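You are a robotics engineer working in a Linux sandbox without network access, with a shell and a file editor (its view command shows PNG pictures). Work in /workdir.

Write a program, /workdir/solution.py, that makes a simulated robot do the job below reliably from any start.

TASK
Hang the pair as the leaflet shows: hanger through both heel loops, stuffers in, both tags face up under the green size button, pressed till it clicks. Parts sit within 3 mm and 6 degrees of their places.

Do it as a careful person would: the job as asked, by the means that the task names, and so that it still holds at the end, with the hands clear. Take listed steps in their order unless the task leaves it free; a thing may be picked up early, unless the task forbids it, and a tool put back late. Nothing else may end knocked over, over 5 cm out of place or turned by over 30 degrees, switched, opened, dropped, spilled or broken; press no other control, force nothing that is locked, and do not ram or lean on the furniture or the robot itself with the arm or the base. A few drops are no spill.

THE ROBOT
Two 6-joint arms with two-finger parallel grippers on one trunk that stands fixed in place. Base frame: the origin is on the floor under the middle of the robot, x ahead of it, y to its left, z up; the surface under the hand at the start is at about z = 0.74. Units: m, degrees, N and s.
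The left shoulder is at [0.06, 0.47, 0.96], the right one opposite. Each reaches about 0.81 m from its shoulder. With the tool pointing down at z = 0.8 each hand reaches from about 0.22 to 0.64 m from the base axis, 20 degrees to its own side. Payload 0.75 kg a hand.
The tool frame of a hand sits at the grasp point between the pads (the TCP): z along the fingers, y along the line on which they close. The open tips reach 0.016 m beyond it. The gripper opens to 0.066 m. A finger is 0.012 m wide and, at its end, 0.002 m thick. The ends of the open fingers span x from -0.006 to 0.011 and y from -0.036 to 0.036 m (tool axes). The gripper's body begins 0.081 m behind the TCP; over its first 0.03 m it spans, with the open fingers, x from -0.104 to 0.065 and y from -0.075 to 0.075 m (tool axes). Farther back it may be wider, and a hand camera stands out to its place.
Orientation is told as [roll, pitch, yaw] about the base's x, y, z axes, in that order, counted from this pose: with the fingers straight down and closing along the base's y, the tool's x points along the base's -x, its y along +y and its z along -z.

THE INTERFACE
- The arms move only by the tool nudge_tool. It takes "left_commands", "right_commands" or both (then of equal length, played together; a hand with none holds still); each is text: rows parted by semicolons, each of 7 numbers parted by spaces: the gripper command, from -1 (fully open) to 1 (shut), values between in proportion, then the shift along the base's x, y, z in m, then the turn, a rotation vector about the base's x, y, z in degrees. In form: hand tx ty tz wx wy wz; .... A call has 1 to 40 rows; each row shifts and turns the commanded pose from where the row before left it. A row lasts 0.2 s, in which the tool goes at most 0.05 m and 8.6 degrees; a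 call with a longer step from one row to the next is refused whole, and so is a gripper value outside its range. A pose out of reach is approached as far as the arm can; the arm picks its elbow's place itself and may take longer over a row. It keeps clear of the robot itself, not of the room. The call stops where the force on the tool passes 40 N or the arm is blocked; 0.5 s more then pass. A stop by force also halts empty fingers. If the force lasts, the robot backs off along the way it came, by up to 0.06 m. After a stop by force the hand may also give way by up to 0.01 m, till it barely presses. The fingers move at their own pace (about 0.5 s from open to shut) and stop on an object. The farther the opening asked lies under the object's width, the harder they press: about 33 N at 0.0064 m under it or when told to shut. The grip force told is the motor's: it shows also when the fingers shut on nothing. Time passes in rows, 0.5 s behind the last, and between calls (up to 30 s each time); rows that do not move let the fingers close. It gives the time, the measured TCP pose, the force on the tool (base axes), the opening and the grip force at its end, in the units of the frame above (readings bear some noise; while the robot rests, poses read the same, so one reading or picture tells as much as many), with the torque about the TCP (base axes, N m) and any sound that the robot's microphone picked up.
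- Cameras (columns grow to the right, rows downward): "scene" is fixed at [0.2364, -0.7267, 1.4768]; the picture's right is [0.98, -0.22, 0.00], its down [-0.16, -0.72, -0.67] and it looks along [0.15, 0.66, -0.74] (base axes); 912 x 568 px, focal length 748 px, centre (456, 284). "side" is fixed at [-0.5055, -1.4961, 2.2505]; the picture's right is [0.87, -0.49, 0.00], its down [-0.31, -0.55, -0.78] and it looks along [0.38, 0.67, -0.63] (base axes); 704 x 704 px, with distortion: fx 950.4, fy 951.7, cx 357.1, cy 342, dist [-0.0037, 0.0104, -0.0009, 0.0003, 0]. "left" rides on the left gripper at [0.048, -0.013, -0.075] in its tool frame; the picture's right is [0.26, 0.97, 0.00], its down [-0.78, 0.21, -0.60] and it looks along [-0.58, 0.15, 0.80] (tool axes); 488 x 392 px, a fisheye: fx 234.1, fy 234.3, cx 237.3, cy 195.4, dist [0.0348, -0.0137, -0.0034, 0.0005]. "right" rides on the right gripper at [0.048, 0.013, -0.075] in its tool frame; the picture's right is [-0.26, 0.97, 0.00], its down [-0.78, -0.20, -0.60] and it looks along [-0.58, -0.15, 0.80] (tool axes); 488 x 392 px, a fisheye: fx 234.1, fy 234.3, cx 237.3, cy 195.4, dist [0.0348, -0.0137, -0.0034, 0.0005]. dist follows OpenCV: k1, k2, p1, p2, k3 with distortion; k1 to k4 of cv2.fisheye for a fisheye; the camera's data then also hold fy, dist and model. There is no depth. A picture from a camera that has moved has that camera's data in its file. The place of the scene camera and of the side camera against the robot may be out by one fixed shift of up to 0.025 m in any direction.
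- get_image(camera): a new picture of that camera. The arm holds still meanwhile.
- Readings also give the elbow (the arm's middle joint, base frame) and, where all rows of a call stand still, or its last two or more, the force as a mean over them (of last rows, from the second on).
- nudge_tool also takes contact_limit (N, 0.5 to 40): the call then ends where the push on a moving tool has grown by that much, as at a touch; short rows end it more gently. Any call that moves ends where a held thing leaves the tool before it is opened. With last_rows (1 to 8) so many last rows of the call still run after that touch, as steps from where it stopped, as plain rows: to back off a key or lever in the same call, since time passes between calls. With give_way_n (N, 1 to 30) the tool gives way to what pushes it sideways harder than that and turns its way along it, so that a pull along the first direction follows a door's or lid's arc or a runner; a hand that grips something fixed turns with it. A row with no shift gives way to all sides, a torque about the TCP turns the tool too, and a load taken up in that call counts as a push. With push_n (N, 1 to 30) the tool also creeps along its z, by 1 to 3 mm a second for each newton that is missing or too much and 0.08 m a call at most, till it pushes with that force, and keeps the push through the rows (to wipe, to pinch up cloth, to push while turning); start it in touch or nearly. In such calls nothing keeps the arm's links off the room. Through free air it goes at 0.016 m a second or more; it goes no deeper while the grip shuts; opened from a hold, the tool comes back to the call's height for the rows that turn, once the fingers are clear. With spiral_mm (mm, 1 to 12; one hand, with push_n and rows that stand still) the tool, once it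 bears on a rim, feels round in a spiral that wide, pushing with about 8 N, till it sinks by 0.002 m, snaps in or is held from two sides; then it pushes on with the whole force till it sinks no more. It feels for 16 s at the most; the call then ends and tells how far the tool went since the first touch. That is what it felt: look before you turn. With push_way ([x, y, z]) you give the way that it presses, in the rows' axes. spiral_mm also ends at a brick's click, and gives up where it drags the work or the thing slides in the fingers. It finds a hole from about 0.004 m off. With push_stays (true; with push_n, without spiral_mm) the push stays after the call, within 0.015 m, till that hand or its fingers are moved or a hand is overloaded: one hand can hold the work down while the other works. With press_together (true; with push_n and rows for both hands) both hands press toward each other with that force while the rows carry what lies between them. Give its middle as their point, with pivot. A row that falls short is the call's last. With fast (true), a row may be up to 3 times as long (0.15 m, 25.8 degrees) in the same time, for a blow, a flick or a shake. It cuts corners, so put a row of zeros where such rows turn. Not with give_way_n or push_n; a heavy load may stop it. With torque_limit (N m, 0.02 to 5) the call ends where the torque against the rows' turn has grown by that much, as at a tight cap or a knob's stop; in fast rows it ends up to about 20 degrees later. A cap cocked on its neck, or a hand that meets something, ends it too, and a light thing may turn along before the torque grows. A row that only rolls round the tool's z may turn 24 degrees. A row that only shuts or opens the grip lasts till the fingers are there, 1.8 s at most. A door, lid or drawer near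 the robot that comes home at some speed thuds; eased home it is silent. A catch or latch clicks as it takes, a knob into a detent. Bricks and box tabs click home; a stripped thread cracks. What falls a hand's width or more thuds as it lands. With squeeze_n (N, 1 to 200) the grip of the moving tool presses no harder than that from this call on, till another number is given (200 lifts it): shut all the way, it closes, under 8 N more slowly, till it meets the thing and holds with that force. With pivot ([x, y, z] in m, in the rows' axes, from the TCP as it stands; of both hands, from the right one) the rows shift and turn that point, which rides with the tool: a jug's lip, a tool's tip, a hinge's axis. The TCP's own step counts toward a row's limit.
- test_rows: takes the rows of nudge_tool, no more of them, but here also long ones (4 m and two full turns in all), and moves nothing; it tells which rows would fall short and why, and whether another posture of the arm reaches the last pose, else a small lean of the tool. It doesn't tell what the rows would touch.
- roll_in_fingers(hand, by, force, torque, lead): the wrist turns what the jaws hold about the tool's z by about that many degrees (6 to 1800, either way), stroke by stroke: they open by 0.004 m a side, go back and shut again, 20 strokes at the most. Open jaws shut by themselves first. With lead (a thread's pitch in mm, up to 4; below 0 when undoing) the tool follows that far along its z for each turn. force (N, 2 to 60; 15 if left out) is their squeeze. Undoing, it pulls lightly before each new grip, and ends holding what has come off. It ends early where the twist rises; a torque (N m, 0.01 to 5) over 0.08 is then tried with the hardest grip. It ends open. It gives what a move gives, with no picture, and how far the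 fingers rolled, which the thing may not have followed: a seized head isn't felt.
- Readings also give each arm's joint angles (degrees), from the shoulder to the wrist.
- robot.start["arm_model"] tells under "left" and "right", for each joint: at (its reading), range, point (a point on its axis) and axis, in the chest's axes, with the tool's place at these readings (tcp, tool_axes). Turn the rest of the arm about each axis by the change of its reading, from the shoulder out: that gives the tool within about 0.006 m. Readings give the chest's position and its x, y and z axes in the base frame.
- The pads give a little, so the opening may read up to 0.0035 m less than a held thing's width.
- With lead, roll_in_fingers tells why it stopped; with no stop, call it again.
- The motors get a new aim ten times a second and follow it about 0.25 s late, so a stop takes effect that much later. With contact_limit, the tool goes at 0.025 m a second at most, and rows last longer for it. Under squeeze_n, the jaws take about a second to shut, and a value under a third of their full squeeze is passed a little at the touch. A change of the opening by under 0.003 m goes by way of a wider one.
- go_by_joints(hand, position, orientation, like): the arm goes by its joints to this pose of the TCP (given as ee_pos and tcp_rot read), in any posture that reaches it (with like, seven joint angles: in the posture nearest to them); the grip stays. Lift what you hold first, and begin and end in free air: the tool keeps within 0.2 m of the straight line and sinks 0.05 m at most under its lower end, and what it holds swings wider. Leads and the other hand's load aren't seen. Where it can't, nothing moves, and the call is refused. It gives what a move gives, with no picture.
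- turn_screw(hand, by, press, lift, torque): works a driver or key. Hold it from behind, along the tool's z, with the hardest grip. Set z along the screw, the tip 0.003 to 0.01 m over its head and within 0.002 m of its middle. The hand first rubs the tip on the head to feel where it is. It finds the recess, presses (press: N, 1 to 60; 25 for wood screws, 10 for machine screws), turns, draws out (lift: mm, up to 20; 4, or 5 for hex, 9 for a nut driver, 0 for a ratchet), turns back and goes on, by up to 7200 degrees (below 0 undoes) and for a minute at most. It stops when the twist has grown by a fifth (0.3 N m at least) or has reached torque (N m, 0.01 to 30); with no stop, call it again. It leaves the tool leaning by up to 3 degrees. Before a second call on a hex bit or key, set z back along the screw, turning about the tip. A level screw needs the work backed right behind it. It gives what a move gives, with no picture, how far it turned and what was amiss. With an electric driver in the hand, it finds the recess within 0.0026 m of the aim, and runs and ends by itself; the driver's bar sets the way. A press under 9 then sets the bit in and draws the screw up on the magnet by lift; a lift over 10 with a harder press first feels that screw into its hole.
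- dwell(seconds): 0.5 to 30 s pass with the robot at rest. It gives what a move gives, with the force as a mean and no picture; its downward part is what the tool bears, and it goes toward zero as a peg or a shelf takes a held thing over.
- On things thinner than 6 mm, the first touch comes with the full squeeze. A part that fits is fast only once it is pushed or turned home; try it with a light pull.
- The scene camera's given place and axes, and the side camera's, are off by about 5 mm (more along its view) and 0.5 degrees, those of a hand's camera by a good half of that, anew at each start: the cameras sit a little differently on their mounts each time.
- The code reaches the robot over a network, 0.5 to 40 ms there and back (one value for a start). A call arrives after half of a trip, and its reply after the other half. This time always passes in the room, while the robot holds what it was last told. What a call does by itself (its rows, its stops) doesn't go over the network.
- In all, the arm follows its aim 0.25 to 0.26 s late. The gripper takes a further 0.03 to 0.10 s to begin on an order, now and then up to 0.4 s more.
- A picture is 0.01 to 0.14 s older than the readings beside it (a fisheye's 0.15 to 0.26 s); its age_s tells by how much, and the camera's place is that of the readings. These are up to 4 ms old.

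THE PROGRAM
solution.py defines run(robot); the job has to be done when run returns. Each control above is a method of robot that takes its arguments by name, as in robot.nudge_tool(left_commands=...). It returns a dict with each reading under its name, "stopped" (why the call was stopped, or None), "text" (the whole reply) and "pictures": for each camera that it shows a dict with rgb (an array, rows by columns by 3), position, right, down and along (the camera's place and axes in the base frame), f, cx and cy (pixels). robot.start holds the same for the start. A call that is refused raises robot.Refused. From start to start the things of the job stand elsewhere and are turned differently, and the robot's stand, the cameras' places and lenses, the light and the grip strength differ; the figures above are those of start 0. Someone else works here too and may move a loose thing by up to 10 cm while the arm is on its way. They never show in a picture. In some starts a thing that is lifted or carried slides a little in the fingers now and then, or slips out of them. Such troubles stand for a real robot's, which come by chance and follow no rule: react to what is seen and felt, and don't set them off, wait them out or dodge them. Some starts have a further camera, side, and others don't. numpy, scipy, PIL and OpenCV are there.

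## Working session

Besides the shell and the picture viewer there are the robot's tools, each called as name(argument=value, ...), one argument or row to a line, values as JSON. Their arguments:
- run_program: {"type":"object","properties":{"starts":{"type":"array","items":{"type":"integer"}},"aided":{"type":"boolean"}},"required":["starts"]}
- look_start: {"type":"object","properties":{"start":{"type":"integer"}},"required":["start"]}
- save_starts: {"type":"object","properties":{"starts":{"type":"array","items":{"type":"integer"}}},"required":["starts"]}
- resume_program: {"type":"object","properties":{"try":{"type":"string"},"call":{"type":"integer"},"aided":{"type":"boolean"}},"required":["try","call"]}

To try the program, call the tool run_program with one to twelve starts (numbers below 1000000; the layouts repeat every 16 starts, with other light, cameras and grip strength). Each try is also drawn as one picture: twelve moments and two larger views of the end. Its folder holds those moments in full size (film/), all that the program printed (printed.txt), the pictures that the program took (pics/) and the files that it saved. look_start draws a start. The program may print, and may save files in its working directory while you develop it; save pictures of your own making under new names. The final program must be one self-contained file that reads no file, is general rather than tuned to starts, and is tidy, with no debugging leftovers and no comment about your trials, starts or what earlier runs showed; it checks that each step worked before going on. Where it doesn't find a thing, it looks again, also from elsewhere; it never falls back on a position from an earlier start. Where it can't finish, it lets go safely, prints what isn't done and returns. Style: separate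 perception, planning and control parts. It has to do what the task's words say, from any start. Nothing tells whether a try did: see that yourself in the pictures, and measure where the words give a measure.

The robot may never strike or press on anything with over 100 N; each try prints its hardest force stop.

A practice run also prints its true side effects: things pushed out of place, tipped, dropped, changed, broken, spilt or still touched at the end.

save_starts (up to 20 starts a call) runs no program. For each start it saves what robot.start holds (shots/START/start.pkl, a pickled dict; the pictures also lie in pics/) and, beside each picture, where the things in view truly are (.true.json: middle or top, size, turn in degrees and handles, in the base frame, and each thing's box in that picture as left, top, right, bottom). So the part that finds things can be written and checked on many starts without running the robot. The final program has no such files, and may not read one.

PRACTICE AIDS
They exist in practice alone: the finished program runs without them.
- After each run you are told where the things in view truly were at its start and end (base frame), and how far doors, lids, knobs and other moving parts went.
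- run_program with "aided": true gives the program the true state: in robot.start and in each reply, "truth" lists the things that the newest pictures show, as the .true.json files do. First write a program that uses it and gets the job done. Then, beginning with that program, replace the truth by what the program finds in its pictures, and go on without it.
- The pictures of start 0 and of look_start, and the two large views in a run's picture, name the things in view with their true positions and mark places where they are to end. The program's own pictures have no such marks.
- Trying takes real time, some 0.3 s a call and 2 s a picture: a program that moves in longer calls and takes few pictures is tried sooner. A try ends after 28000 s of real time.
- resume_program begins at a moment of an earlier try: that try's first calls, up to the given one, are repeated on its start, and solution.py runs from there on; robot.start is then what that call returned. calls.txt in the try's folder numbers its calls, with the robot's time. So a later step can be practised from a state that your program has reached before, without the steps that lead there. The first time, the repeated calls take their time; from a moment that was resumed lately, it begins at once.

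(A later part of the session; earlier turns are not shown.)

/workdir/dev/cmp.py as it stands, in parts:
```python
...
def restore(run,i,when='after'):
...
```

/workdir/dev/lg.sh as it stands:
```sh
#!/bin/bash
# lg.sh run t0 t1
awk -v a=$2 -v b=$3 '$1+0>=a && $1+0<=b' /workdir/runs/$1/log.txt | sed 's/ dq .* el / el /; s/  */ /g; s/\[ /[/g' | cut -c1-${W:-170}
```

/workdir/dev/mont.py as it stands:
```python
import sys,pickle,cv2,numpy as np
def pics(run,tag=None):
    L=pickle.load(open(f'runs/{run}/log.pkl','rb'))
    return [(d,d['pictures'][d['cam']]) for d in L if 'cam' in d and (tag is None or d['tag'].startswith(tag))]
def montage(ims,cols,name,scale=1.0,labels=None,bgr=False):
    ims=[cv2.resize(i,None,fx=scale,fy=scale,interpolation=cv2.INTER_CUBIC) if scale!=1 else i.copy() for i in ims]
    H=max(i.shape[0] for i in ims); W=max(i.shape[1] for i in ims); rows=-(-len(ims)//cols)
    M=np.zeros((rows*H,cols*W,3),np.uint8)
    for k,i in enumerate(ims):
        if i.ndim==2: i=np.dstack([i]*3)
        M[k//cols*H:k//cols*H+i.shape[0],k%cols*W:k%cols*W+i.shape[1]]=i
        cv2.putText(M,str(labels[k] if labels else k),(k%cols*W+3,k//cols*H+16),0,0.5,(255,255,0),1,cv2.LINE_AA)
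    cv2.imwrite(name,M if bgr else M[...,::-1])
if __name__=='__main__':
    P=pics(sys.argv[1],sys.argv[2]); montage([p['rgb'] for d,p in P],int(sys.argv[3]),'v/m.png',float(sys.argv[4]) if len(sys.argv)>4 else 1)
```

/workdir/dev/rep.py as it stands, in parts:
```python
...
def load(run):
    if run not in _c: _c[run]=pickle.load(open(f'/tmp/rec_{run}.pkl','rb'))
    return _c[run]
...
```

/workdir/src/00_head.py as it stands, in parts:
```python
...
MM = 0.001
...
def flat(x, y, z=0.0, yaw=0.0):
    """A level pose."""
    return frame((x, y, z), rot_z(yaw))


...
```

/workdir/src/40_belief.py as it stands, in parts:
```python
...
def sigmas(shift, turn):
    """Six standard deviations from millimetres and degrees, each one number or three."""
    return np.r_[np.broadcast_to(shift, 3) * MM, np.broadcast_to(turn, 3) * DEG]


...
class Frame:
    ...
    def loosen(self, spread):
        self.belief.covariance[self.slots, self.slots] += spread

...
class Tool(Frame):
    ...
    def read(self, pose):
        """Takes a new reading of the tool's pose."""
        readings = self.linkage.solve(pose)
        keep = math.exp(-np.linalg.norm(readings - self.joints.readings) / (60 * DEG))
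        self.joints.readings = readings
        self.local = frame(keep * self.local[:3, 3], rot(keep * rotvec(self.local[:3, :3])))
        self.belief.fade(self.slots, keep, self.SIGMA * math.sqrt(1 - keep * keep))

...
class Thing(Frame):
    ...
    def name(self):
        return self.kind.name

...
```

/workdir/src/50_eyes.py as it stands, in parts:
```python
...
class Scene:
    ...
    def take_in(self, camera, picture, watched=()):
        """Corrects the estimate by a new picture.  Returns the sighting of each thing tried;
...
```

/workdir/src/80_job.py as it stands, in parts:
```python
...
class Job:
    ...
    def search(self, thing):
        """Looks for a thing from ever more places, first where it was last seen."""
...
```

View /workdir/v/o.png

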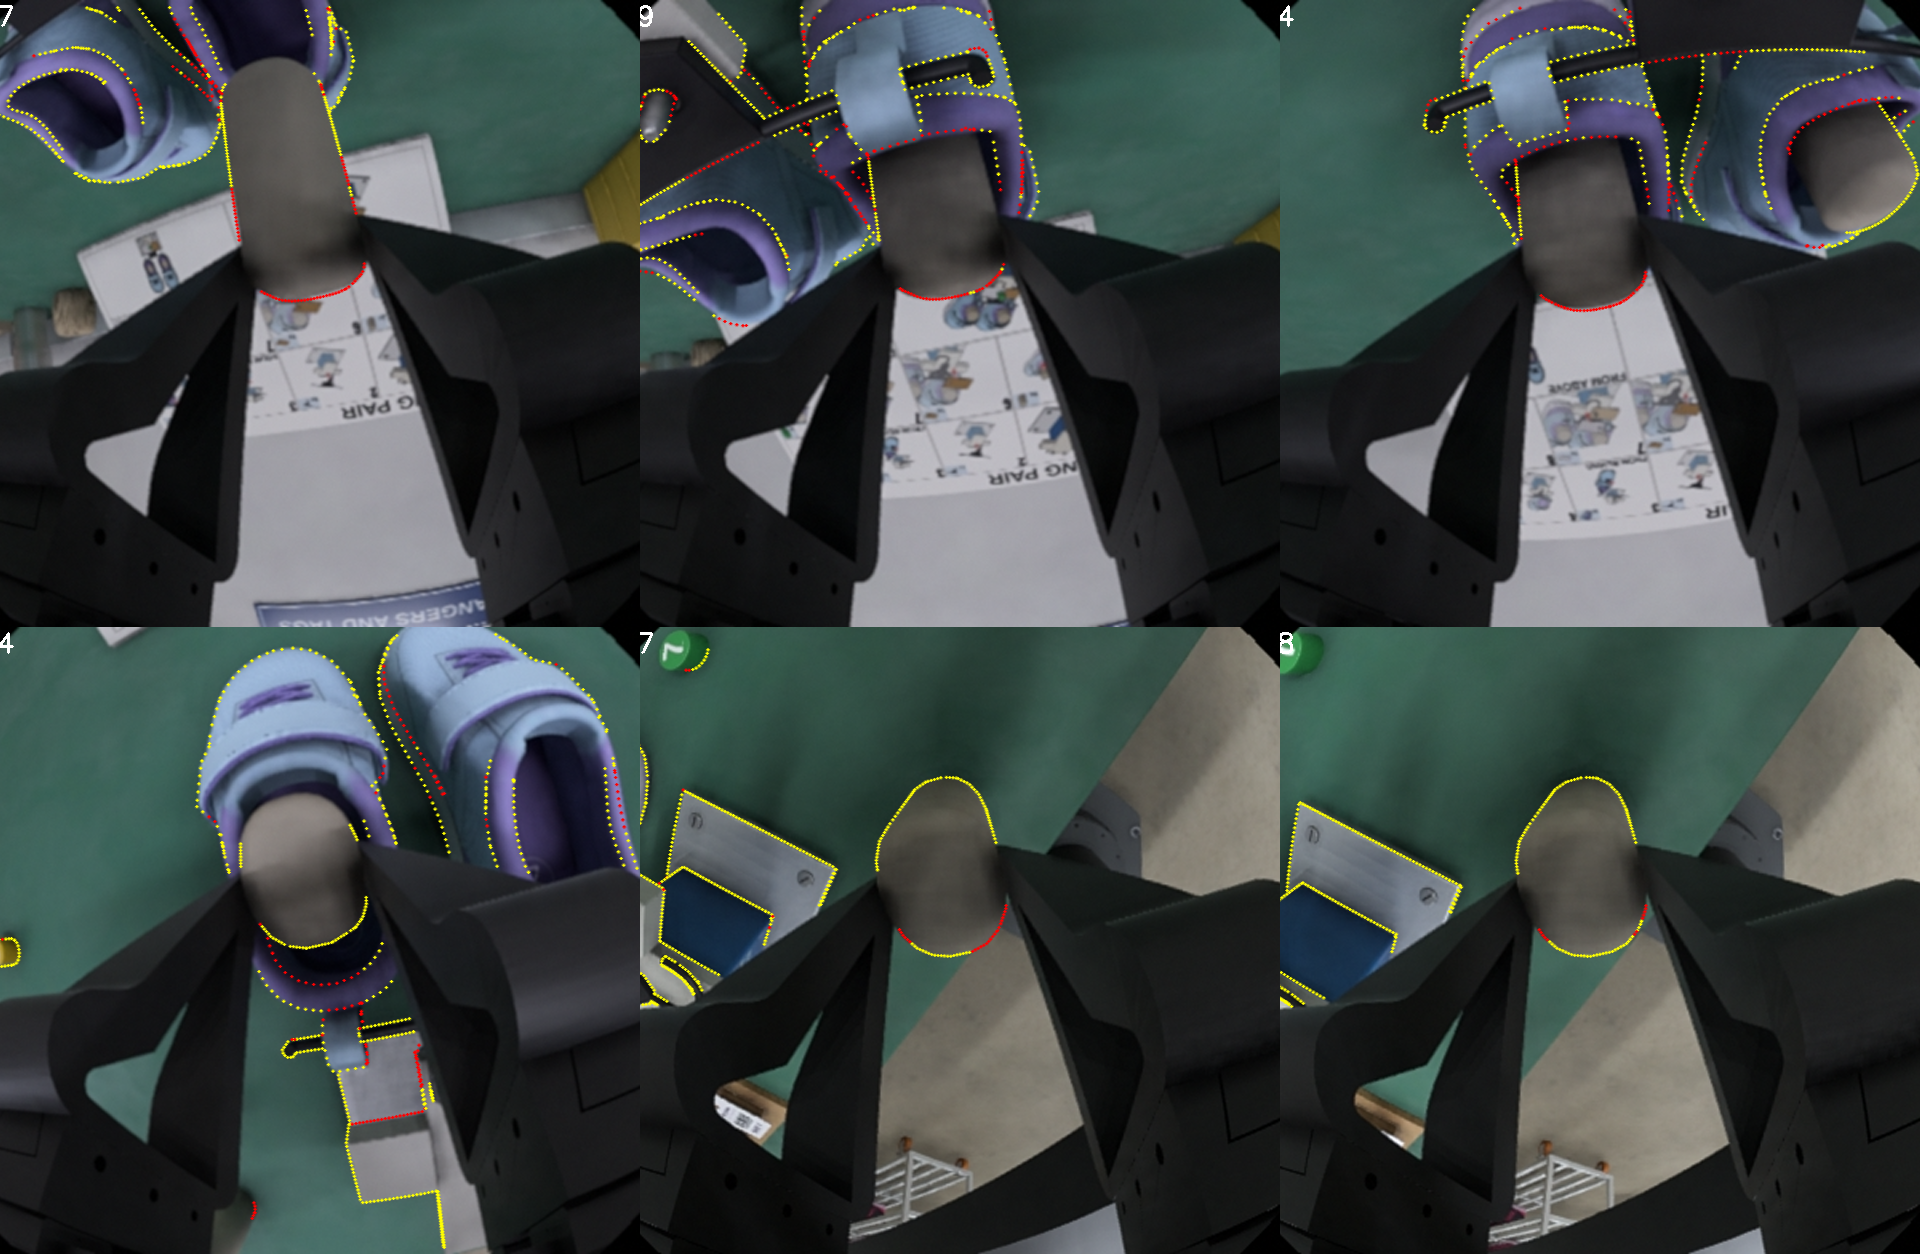

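```bash
cd /workdir && cat src/45_detect.py; sed -n 1,45p src/30_camera.py
```

```text
# ======================================================================================
# Perception: finding things by their colours
# ======================================================================================

class Grid:
    """Square cells over the part of the table that the arms reach."""

    LOW, HIGH = np.array([0.1, -0.8]), np.array([0.9, 0.8])

    def __init__(self, cell):
        self.cell = cell
        self.shape = tuple(np.round((self.HIGH - self.LOW) / cell).astype(int))

    def centres(self, z):
        return level(self.LOW + (np.argwhere(np.ones(self.shape)) + 0.5) * self.cell, z)

    def index(self, points):
        cells = np.clip(((points[..., :2] - self.LOW) / self.cell).astype(int), 0, np.array(self.shape) - 1)
        return cells[..., 0], cells[..., 1]


SEARCH_GRID = Grid(4 * MM)


def label_materials(view, camera):
    """The likeliest material of each pixel, with the colours taken relative to the table's;
    'unknown' where a body of the view covers it."""
    picture = view.picture
    rows, columns = np.mgrid[1:picture.height:3, 1:picture.width:3]
    pixels = np.c_[columns.ravel(), rows.ravel()]
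    rays = picture.rays(pixels)
    depth, material = cast(rays, view.bodies, view.ground)
    covered = (material != MATERIAL["table"]) | ~picture.shows(pixels, 0)
    hits = apply(camera, rays * depth[:, None])
    ahead = ~covered & (np.abs(hits[:, 0] - 0.5) < 0.3) & (np.abs(hits[:, 1]) < 0.6)
    table = PALETTE_FEATURES[MATERIAL["table"]]
    sample = np.vstack([picture.features[rows, columns].reshape(-1, 3)[ahead], table])
    greenest = sample[sample[:, 1] <= np.percentile(sample[:, 1], 35)]
    shade = np.float32([0.55, 1, 1])
    features = (picture.features - np.median(greenest, axis=0) + table).reshape(-1, 3) * shade
    palette = PALETTE_FEATURES[:MATERIAL["unknown"]] * shade
    closeness = features @ palette.T - 0.5 * np.sum(palette ** 2, axis=1)
    labels = np.uint8(np.argmax(closeness, axis=1).reshape(picture.height, picture.width))
    covered = cv2.resize(np.float32(covered.reshape(rows.shape)), labels.shape[::-1])
    labels[covered > 0] = MATERIAL["unknown"]
    return labels


def seen_from_above(picture, camera, labels, z):
    """The labels of a picture laid on the level plane at that height."""
    points = apply(inverse(camera), SEARCH_GRID.centres(z))
    pixels = picture.project(points)
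    shown = picture.shows(pixels) & (points[:, 2] > 0.03)
    laid = np.full(len(points), MATERIAL["unknown"], np.uint8)
    laid[shown] = labels[tuple(np.int32(pixels[shown, ::-1] + 0.5).T)]
    return laid.reshape(SEARCH_GRID.shape)


def colour_spots(picture, camera, labels, kind, most):
    """Places on the table where a patch of the kind's colours and size stands out."""
    size = np.ptp(kind.mesh.vertices, axis=0)
    z = TABLE_Z + 0.6 * size[2]
    laid = seen_from_above(picture, camera, labels, z)
    mask = np.float32(np.isin(laid, [MATERIAL[colour] for colour in kind.colours]))
    blur = 0.4 * math.sqrt(size[0] * size[1]) / SEARCH_GRID.cell
    response = cv2.GaussianBlur(mask, (0, 0), blur) - cv2.GaussianBlur(mask, (0, 0), 2.5 * blur)
    peaks = (response == cv2.dilate(response, np.ones((int(3 * blur) | 1,) * 2))) & (response > 0.08)
    spots = SEARCH_GRID.centres(TABLE_Z)[peaks.ravel()]
    spots = spots[np.argsort(-response[peaks])]
    return spots[(spots[:, 0] > DECK_EDGE - 0.02) & (spots[:, 0] < 0.8)][:most]


def fit_at_spot(view, camera, mesh, roughness, stance, period, spot):
    """The best fit of a mesh that lies in a stance near a spot, turned any way."""
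    turns = math.ceil(period * mesh.radius / max(min(0.025, 0.6 * mesh.radius), 0.2 * mesh.radius))
    sigma = sigmas((5 + 0.15 * mesh.radius / MM,) * 2 + (1,), (0.5, 0.5, 0.5 * period / turns / DEG))
    spread = spread_about(frame(mesh.centre, stance[:3, :3].T), sigma) + 1e-12 * np.eye(6)
    centred = flat(*-apply(stance, mesh.centre)[:2]) @ stance
    fits = [EdgeFit(view, mesh, inverse(camera) @ flat(*spot, yaw) @ centred, spread, roughness).search()
            for yaw in np.arange(turns) * period / turns]
    fits.sort(key=lambda fit: -fit.score)
    return max((fit.refine() for fit in fits[:4]), key=lambda fit: fit.merit)


class TableMap:
    """Which cells of the table have been seen bare, and which always behind something strange."""

    TALLEST = 0.3

    def __init__(self):
        self.bare = np.zeros(SEARCH_GRID.shape, bool)
        self.strange = np.zeros(SEARCH_GRID.shape, bool)

    def add(self, picture, camera, labels):
        laid = seen_from_above(picture, camera, labels, TABLE_Z)
        bare = np.isin(laid, [MATERIAL[name] for name in ("table", "green", "lit green")])
        self.bare |= cv2.erode(np.uint8(bare), np.ones((3, 3))) > 0
        self.strange |= ~bare & (laid != MATERIAL["unknown"])

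    def support(self):
        """The cells that belong to the table's top."""
        if not self.bare.any():
            return self.bare
        _, patches, stats, _ = cv2.connectedComponentsWithStats(np.uint8(self.bare))
        cells = np.argwhere(patches == 1 + np.argmax(stats[1:, cv2.CC_STAT_AREA]))
        return cv2.fillConvexPoly(np.zeros(self.bare.shape, np.uint8), cv2.convexHull(cells[:, ::-1]), 1) > 0

    def heights(self):
        """A cautious height for whatever else stands on the table or behind it."""
        beyond_edge = np.maximum.accumulate(self.support(), axis=0)
        blocked = cv2.morphologyEx(np.uint8(self.strange & ~self.bare & beyond_edge), cv2.MORPH_OPEN, np.ones((5, 5)))
        _, patches, stats, _ = cv2.connectedComponentsWithStats(blocked)
        tall = np.minimum(self.TALLEST, 2 * SEARCH_GRID.cell * np.sqrt(stats[:, cv2.CC_STAT_AREA]))
        return TABLE_Z + np.where(patches > 0, tall[patches], 0)


# ======================================================================================
# Perception: pictures and the edges of models in them
# ======================================================================================

def shade_features(rgb):
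    """Log brightness (weighted down, as shading changes it) and two log colour ratios."""
    logs = np.log(np.asarray(rgb, np.float32) + 14)
    return logs @ np.float32([[0.13, 0.71, -0.41], [0.19, -0.71, -0.41], [0.07, 0.0, 0.82]])


PALETTE_FEATURES = shade_features(list(PALETTE.values()))


class Picture:
    """An image with its lens model; points are given in the camera's frame."""

    def __init__(self, data):
        self.rgb = np.ascontiguousarray(data["rgb"])
        self.smooth = cv2.GaussianBlur(self.rgb.astype(np.float32), (0, 0), 0.6)
        self.features = shade_features(self.smooth)
        self.coarse_features = cv2.pyrDown(self.features)
        self.height, self.width = self.rgb.shape[:2]
        self.focal = np.array([data["f"], data.get("fy", data["f"])])
        self.centre = np.array([data["cx"], data["cy"]])
        self.fisheye = data.get("model") == "fisheye"
        self.dist = np.array(data.get("dist", np.zeros(5)), float)
        axes = np.array([data["right"], data["down"], data["along"]], float).T
        self.told_pose = frame(data["position"], orthonormal(axes))
        # From close by, a button's side looks as light as its top.
        self.looks = np.arange(len(MATERIAL))
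        self.looks[MATERIAL["green"]] = MATERIAL["lit green" if self.fisheye else "green"]

    def _bend(self, angle):
        k, square = self.dist, angle * angle
        return 1 + square * (k[0] + square * (k[1] + square * (k[2] + square * k[3])))

    def _distort(self, plane):
        (x, y), k = plane.T, self.dist
        square = x * x + y * y
        gain = 1 + square * (k[0] + square * (k[1] + square * k[4]))
        return np.c_[x * gain + 2 * k[2] * x * y + k[3] * (square + 2 * x * x),
                     y * gain + k[2] * (square + 2 * y * y) + 2 * k[3] * x * y]

    def project(self, points):
        if self.fisheye:
```

```bash
cd /workdir && ls dev | tr '\n' ' '; echo; ls -t v | tr '\n' ' ' | cut -c1-900; echo; grep -l -i "leaflet" dev/*.py; for r in 020_start2 020_start5 020_start8 019_start1 019_start6; do echo $r; grep -E "(brought|PLACED) stuffer" runs/$r/log.txt | cut -c1-100; done
```

```text
a1.py a10.py a2.py a3.py a4.py a5.py a6.py a7.py a8.py a9.py aerr.py b.py b1.py ba.py build.py c1.py c2.py c3.py c4.py c5.py c5b.py c5c.py c6.py c7.py c8.py c9.py cmp.py crop.py debug.py e1.py e2.py e3.py e4.py e5.py e6.py e7.py e8.py e9.py ed.py exlib.py fall.py fing.py fjig.py frest.py fshoe.py fshoe2.py ft.py hm.py leaf.py lg.sh lib.py mont.py old30.py p1.py p2.py p3.py plot.py rec.py rep.py shapes.py sm.sh t1.py t10.py t2.py t3.py t4.py t5.py t6.py t7.py t8.py t9.py tl.py tr.py u1.py u2.py u3.py u4.py u5.py u6.py u7.py u8.py 
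o.png h.png a2.png leaf_small.png m1.png m0.png m.png top.png m2.png shoe3.pkl shoe2.pkl shoe1.pkl shoe0.pkl rest.pkl a.png leaf_rect.png leaf_big.png leaf2.png layouts.txt sc3.png sc2.png sc1.png sc0.png 

dev/c1.py
dev/c3.py
dev/c5.py
dev/c5b.py
dev/c5c.py
dev/debug.py
dev/e1.py
dev/e4.py
dev/t7.py
020_start2
 330.0   brought stuffer 3.8 mm 0.4 0.4 deg [-0.12  0.91  3.75] el 82
 381.4   brought stuffer 3.2 mm 0.1 0.4 deg [-0.45 -0.53  3.19] el 42
 384.5 PLACED stuffer 1.8 mm 0.4 1.6 deg [-0.61 -0.65  0.43]
 417.2   brought stuffer 3.1 mm 0.0 0.1 deg [-0.19 -0.52  3.07] el 73
 420.2 PLACED stuffer 0.7 mm 0.4 0.1 deg [-0.64 -0.17 -0.18]
 476.5   brought stuffer 4.1 mm 0.1 0.3 deg [-0.89  0.44  3.92] el 96
 532.9   brought stuffer 3.1 mm 0.2 0.5 deg [ 0.75 -0.93  2.96] el 67
 536.5 PLACED stuffer 2.7 mm 0.2 0.5 deg [ 1.91 -1.45  0.29]
020_start5
 395.4   brought stuffer 3.7 mm 0.3 0.5 deg [-1.37  0.32  3.48] el 88
 398.7 PLACED stuffer 1.8 mm 0.2 0.1 deg [-1.85  0.47  0.05]
 461.2   brought stuffer 3.1 mm 0.2 0.5 deg [-0.19  0.54  3.1 ] el 93
 504.7   brought stuffer 3.3 mm 0.2 0.5 deg [ 0.73 -0.52  3.18] el 54
 507.9 PLACED stuffer 2.1 mm 0.3 1.3 deg [ 0.68 -1.22  0.33]
 547.7   brought stuffer 2.7 mm 0.1 0.2 deg [-0.35 -0.25  2.63] el 58
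 550.8 PLACED stuffer 1.7 mm 0.4 0.3 deg [ 0.88 -1.27  0.26]
020_start8
 197.6   brought stuffer 3.9 mm 0.0 0.2 deg [-0.21  0.81  3.87] el 94
 200.7 PLACED stuffer 0.5 mm 0.1 0.2 deg [-0.09  0.42 -0.12]
 288.8   brought stuffer 2.6 mm 0.1 0.8 deg [ 0.74 -1.22  2.34] el 63
 292.0 PLACED stuffer 2.4 mm 0.1 2.3 deg [ 0.8  -1.4   0.54]
 344.2   brought stuffer 2.7 mm 0.2 0.6 deg [-0.37  0.89  2.42] el 80
 347.1 PLACED stuffer 1.9 mm 0.6 1.6 deg [-0.27  1.13  0.23]
019_start1
 242.5   brought stuffer 3.4 mm 0.1 0.1 deg [ 0.17 -0.35  3.34] el 63
 246.0 PLACED stuffer 2.0 mm 0.3 0.4 deg [ 0.96 -1.5   0.33]
 283.2   brought stuffer 3.3 mm 0.2 0.2 deg [0.13 0.44 3.21] el 81
 286.3 PLACED stuffer 1.5 mm 0.7 0.5 deg [-0.38  1.24  0.18]
019_start6
  92.9   brought stuffer 2.7 mm 0.6 0.3 deg [0.13 0.04 2.72] el 88
  96.1 PLACED stuffer 1.0 mm 0.4 0.2 deg [-0.37 -0.88  0.09]
 233.0   brought stuffer 3.3 mm 0.3 1.0 deg [-0.3   0.42  3.19] el 75
 236.7 PLACED stuffer 1.9 mm 0.3 1.8 deg [0.2  0.96 0.39]
 274.5   brought stuffer 3.2 mm 0.0 0.3 deg [ 0.61 -0.03  3.15] el 103
 277.4 PLACED stuffer 1.6 mm 0.2 0.4 deg [0.21 1.34 0.25]
```

```bash
cd /workdir && python -c "
import cv2
for n in ('leaf_rect','leaf_big','leaf2','leaf_small'): print(n,cv2.imread('v/%s.png'%n).shape)"; cat dev/leaf.py | head -40
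```

```text
leaf_rect (2665, 4100, 3)
leaf_big (2700, 3450, 3)
leaf2 (1188, 1680, 3)
leaf_small (1066, 1640, 3)
import sys; sys.path.insert(0,'dev')
from mont import *
from exlib import *
from scipy.optimize import least_squares
def rect(c,o,u,v,W,H,s):
    a,b=np.meshgrid(np.arange(W),np.arange(H))
    X=o+a.reshape(-1,1)*s*u+b.reshape(-1,1)*s*v
    m=project(c,X).reshape(H,W,2).astype(np.float32); return m
def plane(cen,yaw):
    Z=Rz(yaw+90); u=Z@np.array([0,-1,0.]); v=Z@np.array([-0.59,0,-0.807])
    return np.array(cen)-0.23*u-0.18*v,u,v
S=0.0004; W,H=1150,900
d=pickle.load(open('shots/8/start.pkl','rb')); c=d['pictures']['scene']
o,u,v=plane([0.7,-0.082,0.873],-97); m=rect(c,o,u,v,W,H,S); ref=cv2.remap(c['rgb'],m[...,0],m[...,1],cv2.INTER_LANCZOS4)
items=[(p,plane([0.714,-0.053,0.873],-82)) for d,p in pics('004_start0','leaf')]+[(p,plane([0.678,-0.15,0.873],-103)) for d,p in pics('006_start6','leaf')]
sift=cv2.SIFT_create(contrastThreshold=0.01)
g=lambda im:cv2.cvtColor(im,cv2.COLOR_RGB2GRAY)
def hp(x,s): 
    x=x.astype(np.float32); return cv2.GaussianBlur(x,(0,0),s)/(cv2.GaussianBlur(x,(0,0),15)+5)
fing={}
for key,run in (('a','004_start0'),('b','006_start6')):
    for cam in ('left','right'):
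        A=[g(p['rgb']) for d,p in pics(run,'leaf') if d['cam']==cam]
        if A: fing[key,cam]=cv2.erode((np.sort(A,0)[-2]>75).astype(np.uint8),np.ones((7,7)))
keys=[('a',d['cam']) for d,p in pics('004_start0','leaf')]+[('b','right')]*13
for it in range(2):
    kr,dr=sift.detectAndCompute(g(ref),None); UP=3
    acc=np.zeros((H*UP,W*UP,3),np.float32); wt=np.zeros((H*UP,W*UP),np.float32); poses=[]
    for (c,(o,u,v)),key in zip(items,keys):
        m=rect(c,o,u,v,W,H,S); im=cv2.remap(c['rgb'],m[...,0],m[...,1],cv2.INTER_CUBIC); mk=cv2.remap(fing[key],m[...,0],m[...,1],cv2.INTER_NEAREST)
        k,de=sift.detectAndCompute(cv2.GaussianBlur(g(im),(0,0),1.5 if it==0 else .5),mk)
        M=[a for a,b in cv2.BFMatcher().knnMatch(de,dr,2) if a.distance<0.85*b.distance]
        if len(M)<8: print('few'); continue
        A=np.float32([k[a.queryIdx].pt for a in M]); B=np.float32([kr[a.trainIdx].pt for a in M])
        Hm,inl=cv2.findHomography(B,A,cv2.RANSAC,3); 
        if inl.sum()<10: print('bad',inl.sum()); continue
        try: cc,Hm=cv2.findTransformECC(hp(g(ref),1),hp(g(im),2.0 if it==0 else 1),Hm.astype(np.float32),cv2.MOTION_HOMOGRAPHY,(3,60,1e-6),cv2.erode(mk,np.ones((31,31))),1)
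        except Exception as ex: print('ecc fail'); continue
        a,b=np.meshgrid(np.arange(W*UP,dtype=np.float32)/UP,np.arange(H*UP,dtype=np.float32)/UP)
        t=cv2.perspectiveTransform(np.dstack([a,b]),Hm); mm=cv2.remap(m,t[...,0],t[...,1],cv2.INTER_LINEAR,borderValue=(-99,-99))
```

View /workdir/v/leaf_rect.png

```text
read_image /workdir/v/leaf_rect.png failed: ret.returncode=1, ret.stderr=b'convert: the picture is 4100x2665 pixels; each side may be at most 4096\n'
```

View /workdir/v/leaf_small.png

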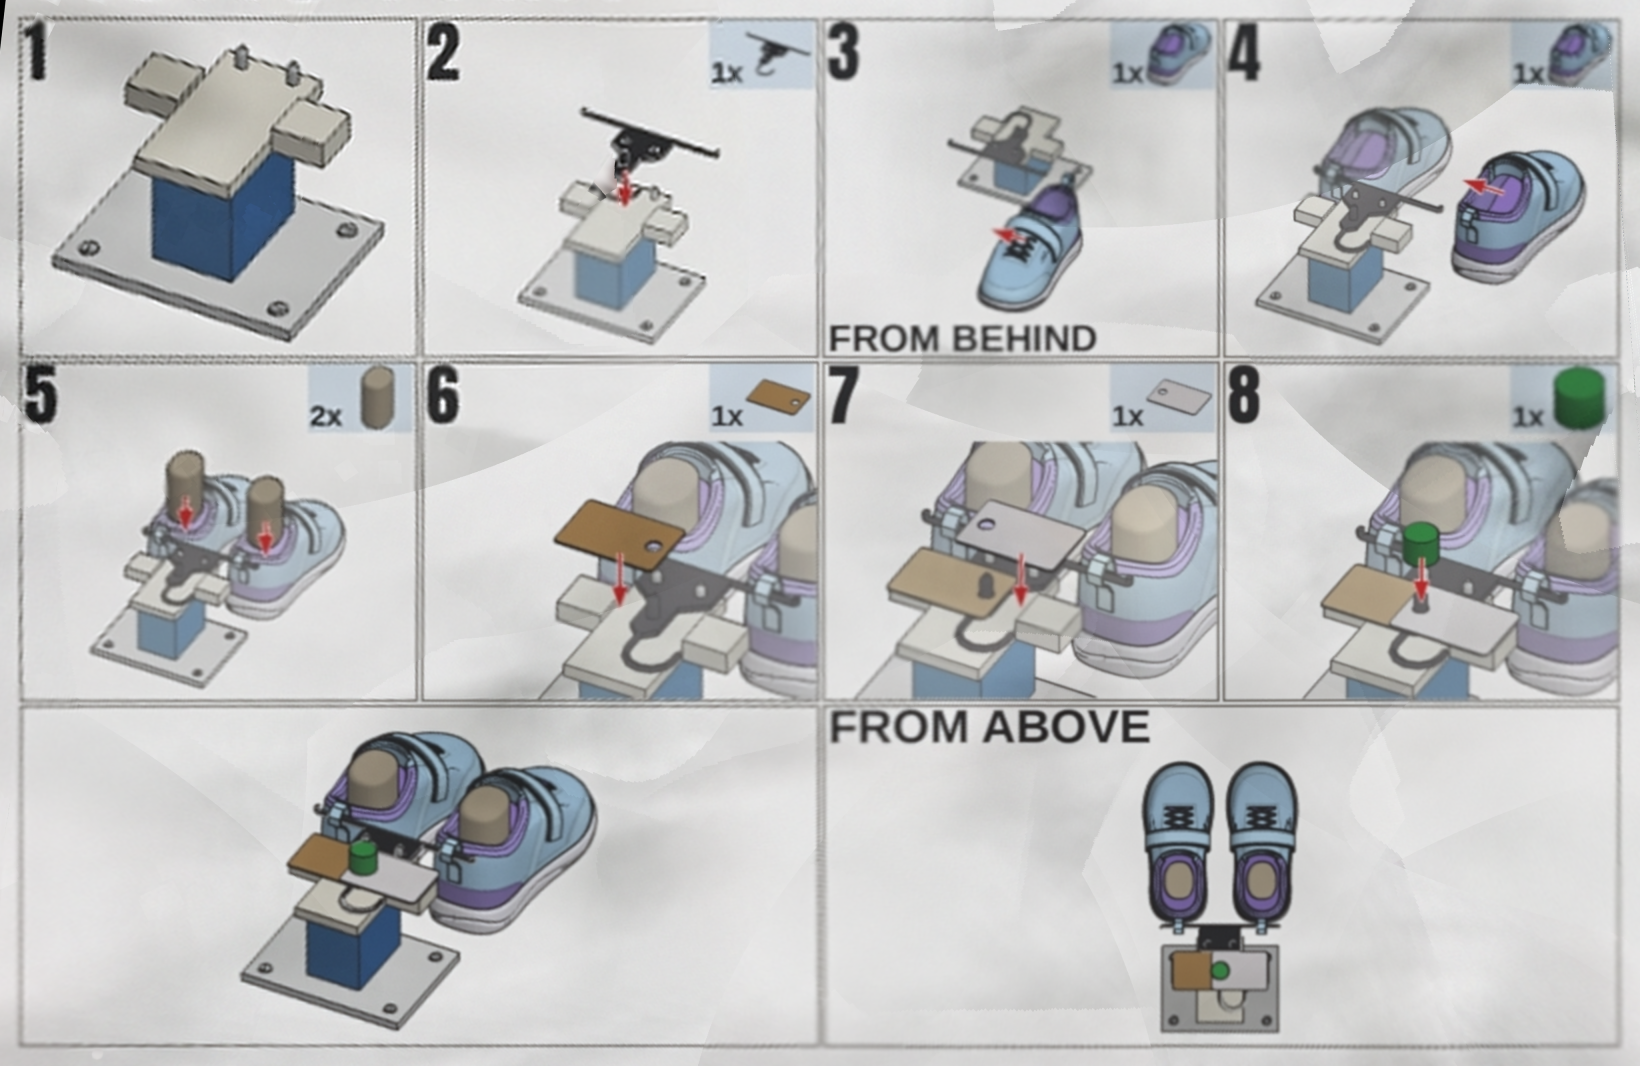

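```bash
cd /workdir/dev && cat > fin.py <<'E'
# true end state of runs, against the hanger's nominal place
import sys,pickle,glob,math,numpy as np
np.set_printoptions(suppress=True,linewidth=200,precision=1)
def state(run,upto=None):
    T={}
    for f in sorted(glob.glob(f'/workdir/runs/{run}/st/*.pkl'))[-2:]:
        t=pickle.load(open(f,'rb'))['truth']; t=t['things'] if isinstance(t,dict) else t
        for n in set(x['name'] for x in t): 
            c=[x for x in t if x['name']==n]
            if len(c)>=len(T.get(n,[])): T[n]=c
    return T
for run in sys.argv[1:]:
    T=state(run); h=T['studded hanger'][0]; J=np.round((np.array(h['centre'][:2])*1e3+(25.7,0)-(6,0)-25.7)/50)*50+(6+25.7,0)
    def rel(x): return np.array(x['centre'][:2])*1e3-J
    def yaw(x,n=0,p=360): return (x['yaw']+90-n+p/2)%p-p/2
    out=['%s hanger %s %d'%(run,rel(h)+(25.7,0),yaw(h))]
    for s in sorted(T['light blue trainer'],key=lambda x:-x['centre'][1]):
        side=np.sign(rel(s)[1]); u=min(T['pulp stuffer'],key=lambda x:np.linalg.norm(rel(x)-rel(s))); a=math.radians(yaw(s)); d=rel(u)-rel(s)
        d=np.array([[math.cos(a),math.sin(a)],[-math.sin(a),math.cos(a)]])@d
        out.append('shoe %s %d stuffer jig %s in shoe %s yaw %d tilt %d'%(rel(s)-(100.3,43*side),yaw(s),rel(u)-(65.5,43*side),d+(34.8,0),yaw(u,0,180),u['tilt']))
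    print('\n    '.join(out))
    print('   ',' '.join('%s %s %d t%d'%(n[:5],rel(T[n][0])-(-28.1,y),yaw(T[n][0],a) if y else 0,T[n][0]['tilt']) for n,y,a in (('kraft tag',19.9,-90),('barcode tag',-19.9,90),('green size button',0,0)) if n in T))
E
python fin.py 020_start2 020_start5 020_start8 019_start1 019_start6
```

```text
020_start2 hanger [-0. 50.] -1
    shoe [ 1. 50.] 0 stuffer jig [ 2.8 51. ] in shoe [1.8 1. ] yaw -1 tilt 3
    shoe [  1. -36.] 1 stuffer jig [  2.8 -38. ] in shoe [ 1.8 -1.4] yaw 1 tilt 3
    kraft [ 0.4 50.1] 0 t0 barco [ 0.4 49.9] 1 t0 green [ 0.4 50. ] 0 t0
020_start5 hanger [0. 1.] -2
    shoe [1. 1.] 0 stuffer jig [ 2.8 -1. ] in shoe [ 1.8 -2. ] yaw 0 tilt 2
    shoe [0. 0.] 1 stuffer jig [ 0.8 -1. ] in shoe [ 0.8 -0.4] yaw 2 tilt 3
    kraft [0.4 1.1] 1 t0 barco [0.4 0.9] -1 t0 green [0.4 1. ] 0 t0
020_start8 hanger [ 0. 48.] 3
    shoe [-1. 51.] 1 stuffer jig [-1.2 52. ] in shoe [-0.2  1.6] yaw 0 tilt 2
    shoe [ -1. -37.] 0 stuffer jig [ -0.2 -35. ] in shoe [0.8 2. ] yaw 0 tilt 2
    kraft [ 0.4 48.1] 0 t0 barco [ 1.4 47.9] 2 t0 green [ 0.4 48. ] 0 t0
019_start1 hanger [ 0. 48.] 2
    shoe [ 0. 50.] 0 stuffer jig [-0.2 47. ] in shoe [-0.2 -3. ] yaw 1 tilt 2
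    shoe [  0. -36.] 1 stuffer jig [ -0.2 -37. ] in shoe [-0.2 -0.4] yaw -1 tilt 3
    kraft [ 0.4 49.1] 1 t0 barco [ 0.4 48.9] 1 t0 green [ 0.4 48. ] 0 t0
019_start6 hanger [ 0. 49.] 1
    shoe [ 0. 50.] 0 stuffer jig [ 0.8 51. ] in shoe [0.8 1. ] yaw 0 tilt 3
    shoe [ -1. -35.] 0 stuffer jig [ -1.2 -37. ] in shoe [-0.2 -2. ] yaw 0 tilt 3
    kraft [ 1.4 48.1] 1 t0 barco [ 2.4 47.9] 3 t0 green [ 0.4 49. ] 0 t0
```

```bash
cd /workdir/dev && sed -i 's/J=np.round((np.array(h\[.centre.\]\[:2\])\*1e3+(25.7,0)-(6,0)-25.7)\/50)\*50+(6+25.7,0)/J=np.round((np.array(h["centre"][:2])*1e3-(6,0))\/50)*50+(6+25.7,0)/' fin.py && python fin.py 020_start8 && cat > st1.py <<'E'
from cmp import *
import re
for run in sys.argv[1:]:
    L=open(f'/workdir/runs/{run}/log.txt').read().split('\n')
    for k,l in enumerate(L):
        if 'PLACED stuffer' not in l: continue
        i=int([re.search(r'pic (\d+)',x) for x in L[:k] if ' pic ' in x][-1].group(1))
        sc,d,pic=restore(run,i,'before'); t=sc.things[d['watched'][0]]
        if t.parent is None: continue
        def show(P): 
            if P[0,0]<0: P=P@flat(0,0,0,math.pi)
            return 'base %s rp %s'%(np.round(P[:3,3]/MM-(47.5,0,22.5),1),np.round(Rotation.from_matrix(P[:3,:3]).as_euler('xyz',degrees=True)[:2],1))
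        a=show(t.local); t.loosen(np.diag(sigmas((1,1,1),(3,3,1))**2)); sc.take_in(d['camera'],pic,[t]); b=show(t.local)
        sg=np.sqrt(np.diag(sc.belief.covariance[t.slots,t.slots]))/sigmas(1,1)
        tr=[]
        for j in (i-1,i):
            T=restore(run,j)[1]['truth']; x=min([x for x in T if 'stuffer' in x['name']],key=lambda x:np.linalg.norm(np.array(x['centre'])-t.middle)); tr.append(np.array(x['centre'])*1e3)
        print(run[-6:],t.parent.name[:5],a,'->',b,'sg',np.round(sg[[0,1,3,4]],1),'true shift',tr[1]-tr[0],x['tilt'])
E
python st1.py 020_start2 020_start5 020_start8 019_start1 019_start6
```

```text
020_start8 hanger [ 0. -2.] 3
    shoe [-1.  1.] 1 stuffer jig [-1.2  2. ] in shoe [-0.2  1.6] yaw 0 tilt 2
    shoe [-1. -1.] 0 stuffer jig [-0.2  1. ] in shoe [0.8 2. ] yaw 0 tilt 2
    kraft [ 0.4 -1.9] 0 t0 barco [ 1.4 -2.1] 2 t0 green [ 0.4 -2. ] 0 t0
start2 left  base [0.3 0.4 0. ] rp [0. 0.] -> base [0.4 0.5 1. ] rp [-2.1  1.4] sg [0.5 0.5 0.4 0.5] true shift [ 1.  1. -2.] 3
start2 right base [ 0.7 -0.8  0. ] rp [ 0. -0.] -> base [ 1.2 -0.7  0.8] rp [1.4 1.3] sg [1.6 1.4 1.5 1.7] true shift [ 1. -1. -1.] 3
start5 left  base [ 0.5 -0.7  0. ] rp [-0.  0.] -> base [ 0.5 -1.1  1. ] rp [1.4 1.5] sg [0.5 0.5 0.4 0.5] true shift [ 1. -1. -2.] 2
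start5 right base [-0.1 -0.2  0. ] rp [-0. -0.] -> base [ 0.1 -0.4  0.9] rp [1.5 1.3] sg [0.6 0.9 0.9 0.6] true shift [ 1. -1. -2.] 3
start8 left  base [-1.5  1.5  0. ] rp [0. 0.] -> base [-0.9  1.1  0.9] rp [-2.   1.7] sg [0.5 0.5 0.4 0.4] true shift [ 0.  1. -1.] 2
start8 right base [-0.3  0.9  0. ] rp [-0.  0.] -> base [-0.3  1.   0.8] rp [-1.8  1.4] sg [0.5 0.4 0.4 0.5] true shift [ 1.  1. -1.] 2
start1 left  base [1.1 0.6 0. ] rp [ 0. -0.] -> base [ 1.  -0.   0.7] rp [ 2.5 -0.1] sg [1.6 1.4 1.5 1.7] true shift [ 0. -1. -1.] 2
start1 right base [-0.3 -0.2  0. ] rp [ 0. -0.] -> base [ 0.3 -0.5  0.7] rp [1.2 0.9] sg [0.6 1.1 1.1 0.6] true shift [ 1. -1. -2.] 3
start6 left  base [-0.4  0.3  0. ] rp [-0.  0.] -> base [0.  0.5 0.8] rp [-2.3  1.9] sg [0.5 0.5 0.4 0.4] true shift [ 1.  1. -2.] 3
start6 right base [-0.4  0.3  0. ] rp [-0.  0.] -> base [-0.5 -0.1  0.8] rp [2.2 0.6] sg [1.5 1.4 1.5 1.6] true shift [ 1. -2. -2.] 3
```

```bash
cd /workdir && W=200 dev/lg.sh 020_start8 385 480 | cut -c1-170 | tail -52
```

```text
 430.0 mv l n1 3.6mm err [-0.1 -1.7 3.1] [-0.5 -0.2 0.1] el 67 F [2.9, -4.6, -0.6]
 431.1 mv l n1 3.5mm err [-0.4 -1.7 3.1] [-0.4 -0.2 0.1] el 67 F [-4.0, 8.6, -2.2]
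 431.1 pic 92 call 242 left 0.2s *bar:0.52/260/0 han:0.48/96/27 jig:0.55/115/11 rig:0.38/158/2 lef:-0.20/8/0! res:0.35/21/1 kra:0.69/221/2 stu:0.50/45/2
 431.1 in hand [1. 0.28 -2.69] [1.05 1.35 1.38] gap 39.5
 431.1 brought barcode tag 3.5 mm 0.5 0.5 deg [-1.64 0.45 3.16] el 67
 432.5 mv l n1 3.3mm err [-0.3 -1.5 2.8] [-0.3 -0.3 0. ] el 67 F [2.7, -4.0, -2.2]
 433.6 mv l n1 3.2mm err [-0.1 -1.3 2.9] [-0.2 -0.3 -0. ] el 67 F [-5.7, 10.4, -1.5]
 434.8 mv l n1 3.2mm err [0.2 -1.1 3.2] [-0.3 -0.1 0.2] el 66 F [-6.9, 14.8, -1.9]
 435.9 mv l n1 3.4mm err [0.1 -0.8 3.3] [-0.1 -0. -0. ] el 66 F [-2.5, 5.6, -0.2]
 435.9 pic 93 call 247 left 0.2s *bar:0.55/260/0 han:0.52/100/16 jig:0.58/102/7 rig:0.39/148/3 lef:-0.18/10/0! res:0.33/21/1 kra:0.70/199/1 stu:0.50/46/0
 435.9 in hand [0.96 0.27 -2.66] [1.08 1.22 1.39] gap 39.5
 435.9 brought barcode tag 3.7 mm 0.5 1.1 deg [-0.89 -0.55 3.93] el 66
 438.8 mv l n3 23.4mm err [0.8 -1.3 1.1] [-0.4 -0.2 -0. ] el 65 F [7.8, -16.1, 0.8]
 438.8 pic 94 call 250 left 0.2s han:0.53/181/18 jig:0.54/193/6 rig:0.47/137/2 lef:-0.16/13/0! res:0.38/34/2 kra:0.67/191/3 stu:0.50/32/0 *bar:0.49/260/5
 438.8 PLACED barcode tag 0.8 mm 0.4 0.3 deg [-0.53 -0.06 0.72]
 438.8 pic 95 call 251 scene 0.3s res:-0.20/8/0! jig:0.71/106/1 han:0.82/29/0 bar:-0.42/1/0! kra:0.49/40/1 gre:0.59/15/0
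 438.8 CARRY green button left final tip [0. 0. 7.] lean 20c roll 0 cost 1.2 from [305. 129. 740.] -1 to [303. -49. 816.] 45 call 251
 453.8 mv l n45 218.6mm err [-0.1 -1.1 0.9] [0.2 0.1 -0.1] el 112 F [-0.7, 0.3, -2.0]
 453.8 pic 96 call 255 left 0.2s lef:0.40/64/3 jig:0.59/260/6 han:0.38/63/0 rig:0.24/17/0! kra:0.38/100/0 bar:0.42/92/1 *gre:0.47/63/2
 456.4 mv l n6 32.4mm err [-0.4 -0.1 -0.9] [0.1 0.3 0.1] el 113 F [-0.2, 0.1, -2.0]
 456.4 pic 97 call 257 left 0.2s lef:0.48/25/0 jig:0.53/260/5 han:0.30/61/0 rig:0.02/16/0! kra:0.29/90/1 bar:0.23/71/0! *gre:0.48/77/1
 456.4 steered [-0.44 0.37 -1.19] [0.2 0.38 0.31]
 458.5 mv l n3 15.8mm err [-0.7 1.4 -0.3] [0.2 0.1 -0.2] el 113 F [-4.0, 2.7, 0.0]
 459.6 mv l n1 1.6mm err [0.8 -0.1 0.5] [-0.1 -0.1 0. ] el 113 F [5.3, -4.5, -3.6]
 459.6 pic 98 call 260 left 0.2s lef:-0.17/11/0! jig:0.52/260/2 han:0.51/28/1 rig:-0.21/7/0! kra:0.24/76/0! bar:0.31/24/0 *gre:0.46/84/1
 459.6 steered [0.26 -0.51 0.63] [-0.29 -0.33 0.11]
 461.2 shut 25 gap 17.9 22.4
 461.2 pic 99 call 262 left 0.2s *gre:0.59/51/1 lef:0.31/27/1 jig:0.51/148/1 han:-0.19/9/0! kra:0.28/78/1 bar:0.30/24/0
 461.2 in hand [0.38 -0.1 0.13] [0.38 -0.05 -0.71] gap 17.9
 463.2 mv l n3 25.0mm err [0. -0.6 0.8] [-0.3 -0.1 0.1] el 113 F [4.2, -4.2, -1.9]
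 463.2 pic 100 call 264 left 0.2s *gre:0.48/49/0 lef:0.40/57/2 jig:0.56/135/2 han:0.21/30/0! kra:0.31/97/0 bar:0.30/62/0
 463.2 in hand [0.35 -0.06 0.11] [0.44 -0.09 -0.78] gap 17.9
 466.9 mv l n11 194.3mm err [2. -0.5 2.5] [-0.5 -0.2 -0. ] el 76 F [5.0, -11.2, 2.6]
 466.9 pic 101 call 266 left 0.3s *gre:0.53/48/0 han:0.55/216/3 jig:0.57/233/1 lef:0.43/260/2 rig:0.31/93/1 kra:0.62/260/9 bar:0.67/217/4 stu:0.29/31/0
 466.9 in hand [0.4 -0.06 0.15] [0.57 -0.08 -0.4 ] gap 17.9
 469.2 mv l n4 21.2mm err [1. -0.3 1.5] [-0. 0.1 -0.2] el 75 F [-2.2, 7.2, -1.4]
 470.4 mv l n1 1.8mm err [0.5 -0. -0.7] [-0.1 0.1 -0. ] el 75 F [-5.3, 12.3, -2.6]
 470.4 pic 102 call 269 left 0.3s *gre:0.56/50/0 han:0.54/234/4 jig:0.56/260/1 lef:0.42/260/3 rig:0.34/83/1 kra:0.62/260/5 bar:0.68/191/3 stu:0.30/28/0
 470.4 in hand [0.47 -0.05 0.17] [0.62 -0.36 -0.48] gap 17.9
 470.4 steered [0.69 -0.34 -0.82] [-0.07 -0.05 -0.03]
 472.4 TEXT None ['heard: snap']
 472.4 mv l n3 16.2mm err [-0. -0.1 1.3] [-0.1 -0.1 0.2] el 76 F [1.9, -2.7, 1.6]
 472.4 pic 103 call 271 left 0.3s *gre:0.66/49/0 han:0.56/234/9 jig:0.56/260/2 lef:0.39/260/1 rig:0.27/92/1! kra:0.62/260/4 bar:0.58/125/1 stu:0.32/28/0
 472.4 in hand [0.41 -0.03 0.26] [0.68 -0.3 -0.38] gap 17.9
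 472.4 brought green button 1.1 mm 0.0 0.3 deg [-0.18 0.14 1.09] el 76
 473.6 push 8 [-0.1 -0.1 -0.5] [-0.09 -0.05 0.1 ] [3.2, -4.6, 12.1]
 474.6 push 0 [0.01 -0.1 0.1 ] [0.05 -0.09 0.24] [5.9, -10.7, 2.3]
 474.6 pic 104 call 274 left 0.3s *gre:0.69/50/0 han:0.56/235/15 jig:0.55/260/2 lef:0.40/260/1 rig:0.27/88/1 kra:0.65/260/3 bar:0.60/125/1 stu:0.34/28/0
 474.6 in hand [0.37 -0.02 0.29] [0.76 -0.33 -0.28] gap 17.9
 477.6 mv l n3 27.3mm err [0.3 0.1 -1.4] [-0. -0.1 0.2] el 75 F [-4.5, 12.1, -4.1]
 477.6 pic 105 call 277 left 0.3s han:0.55/243/2 jig:0.59/243/1 lef:0.42/260/2 rig:0.35/135/1 kra:0.65/260/1 bar:0.65/234/2 stu:0.29/27/0 stu:0.57/21/0 *gre:0.69/49/4
 477.6 PLACED green button 0.5 mm 0.0 0.4 deg [0.04 -0.57 -0.2 ]
```

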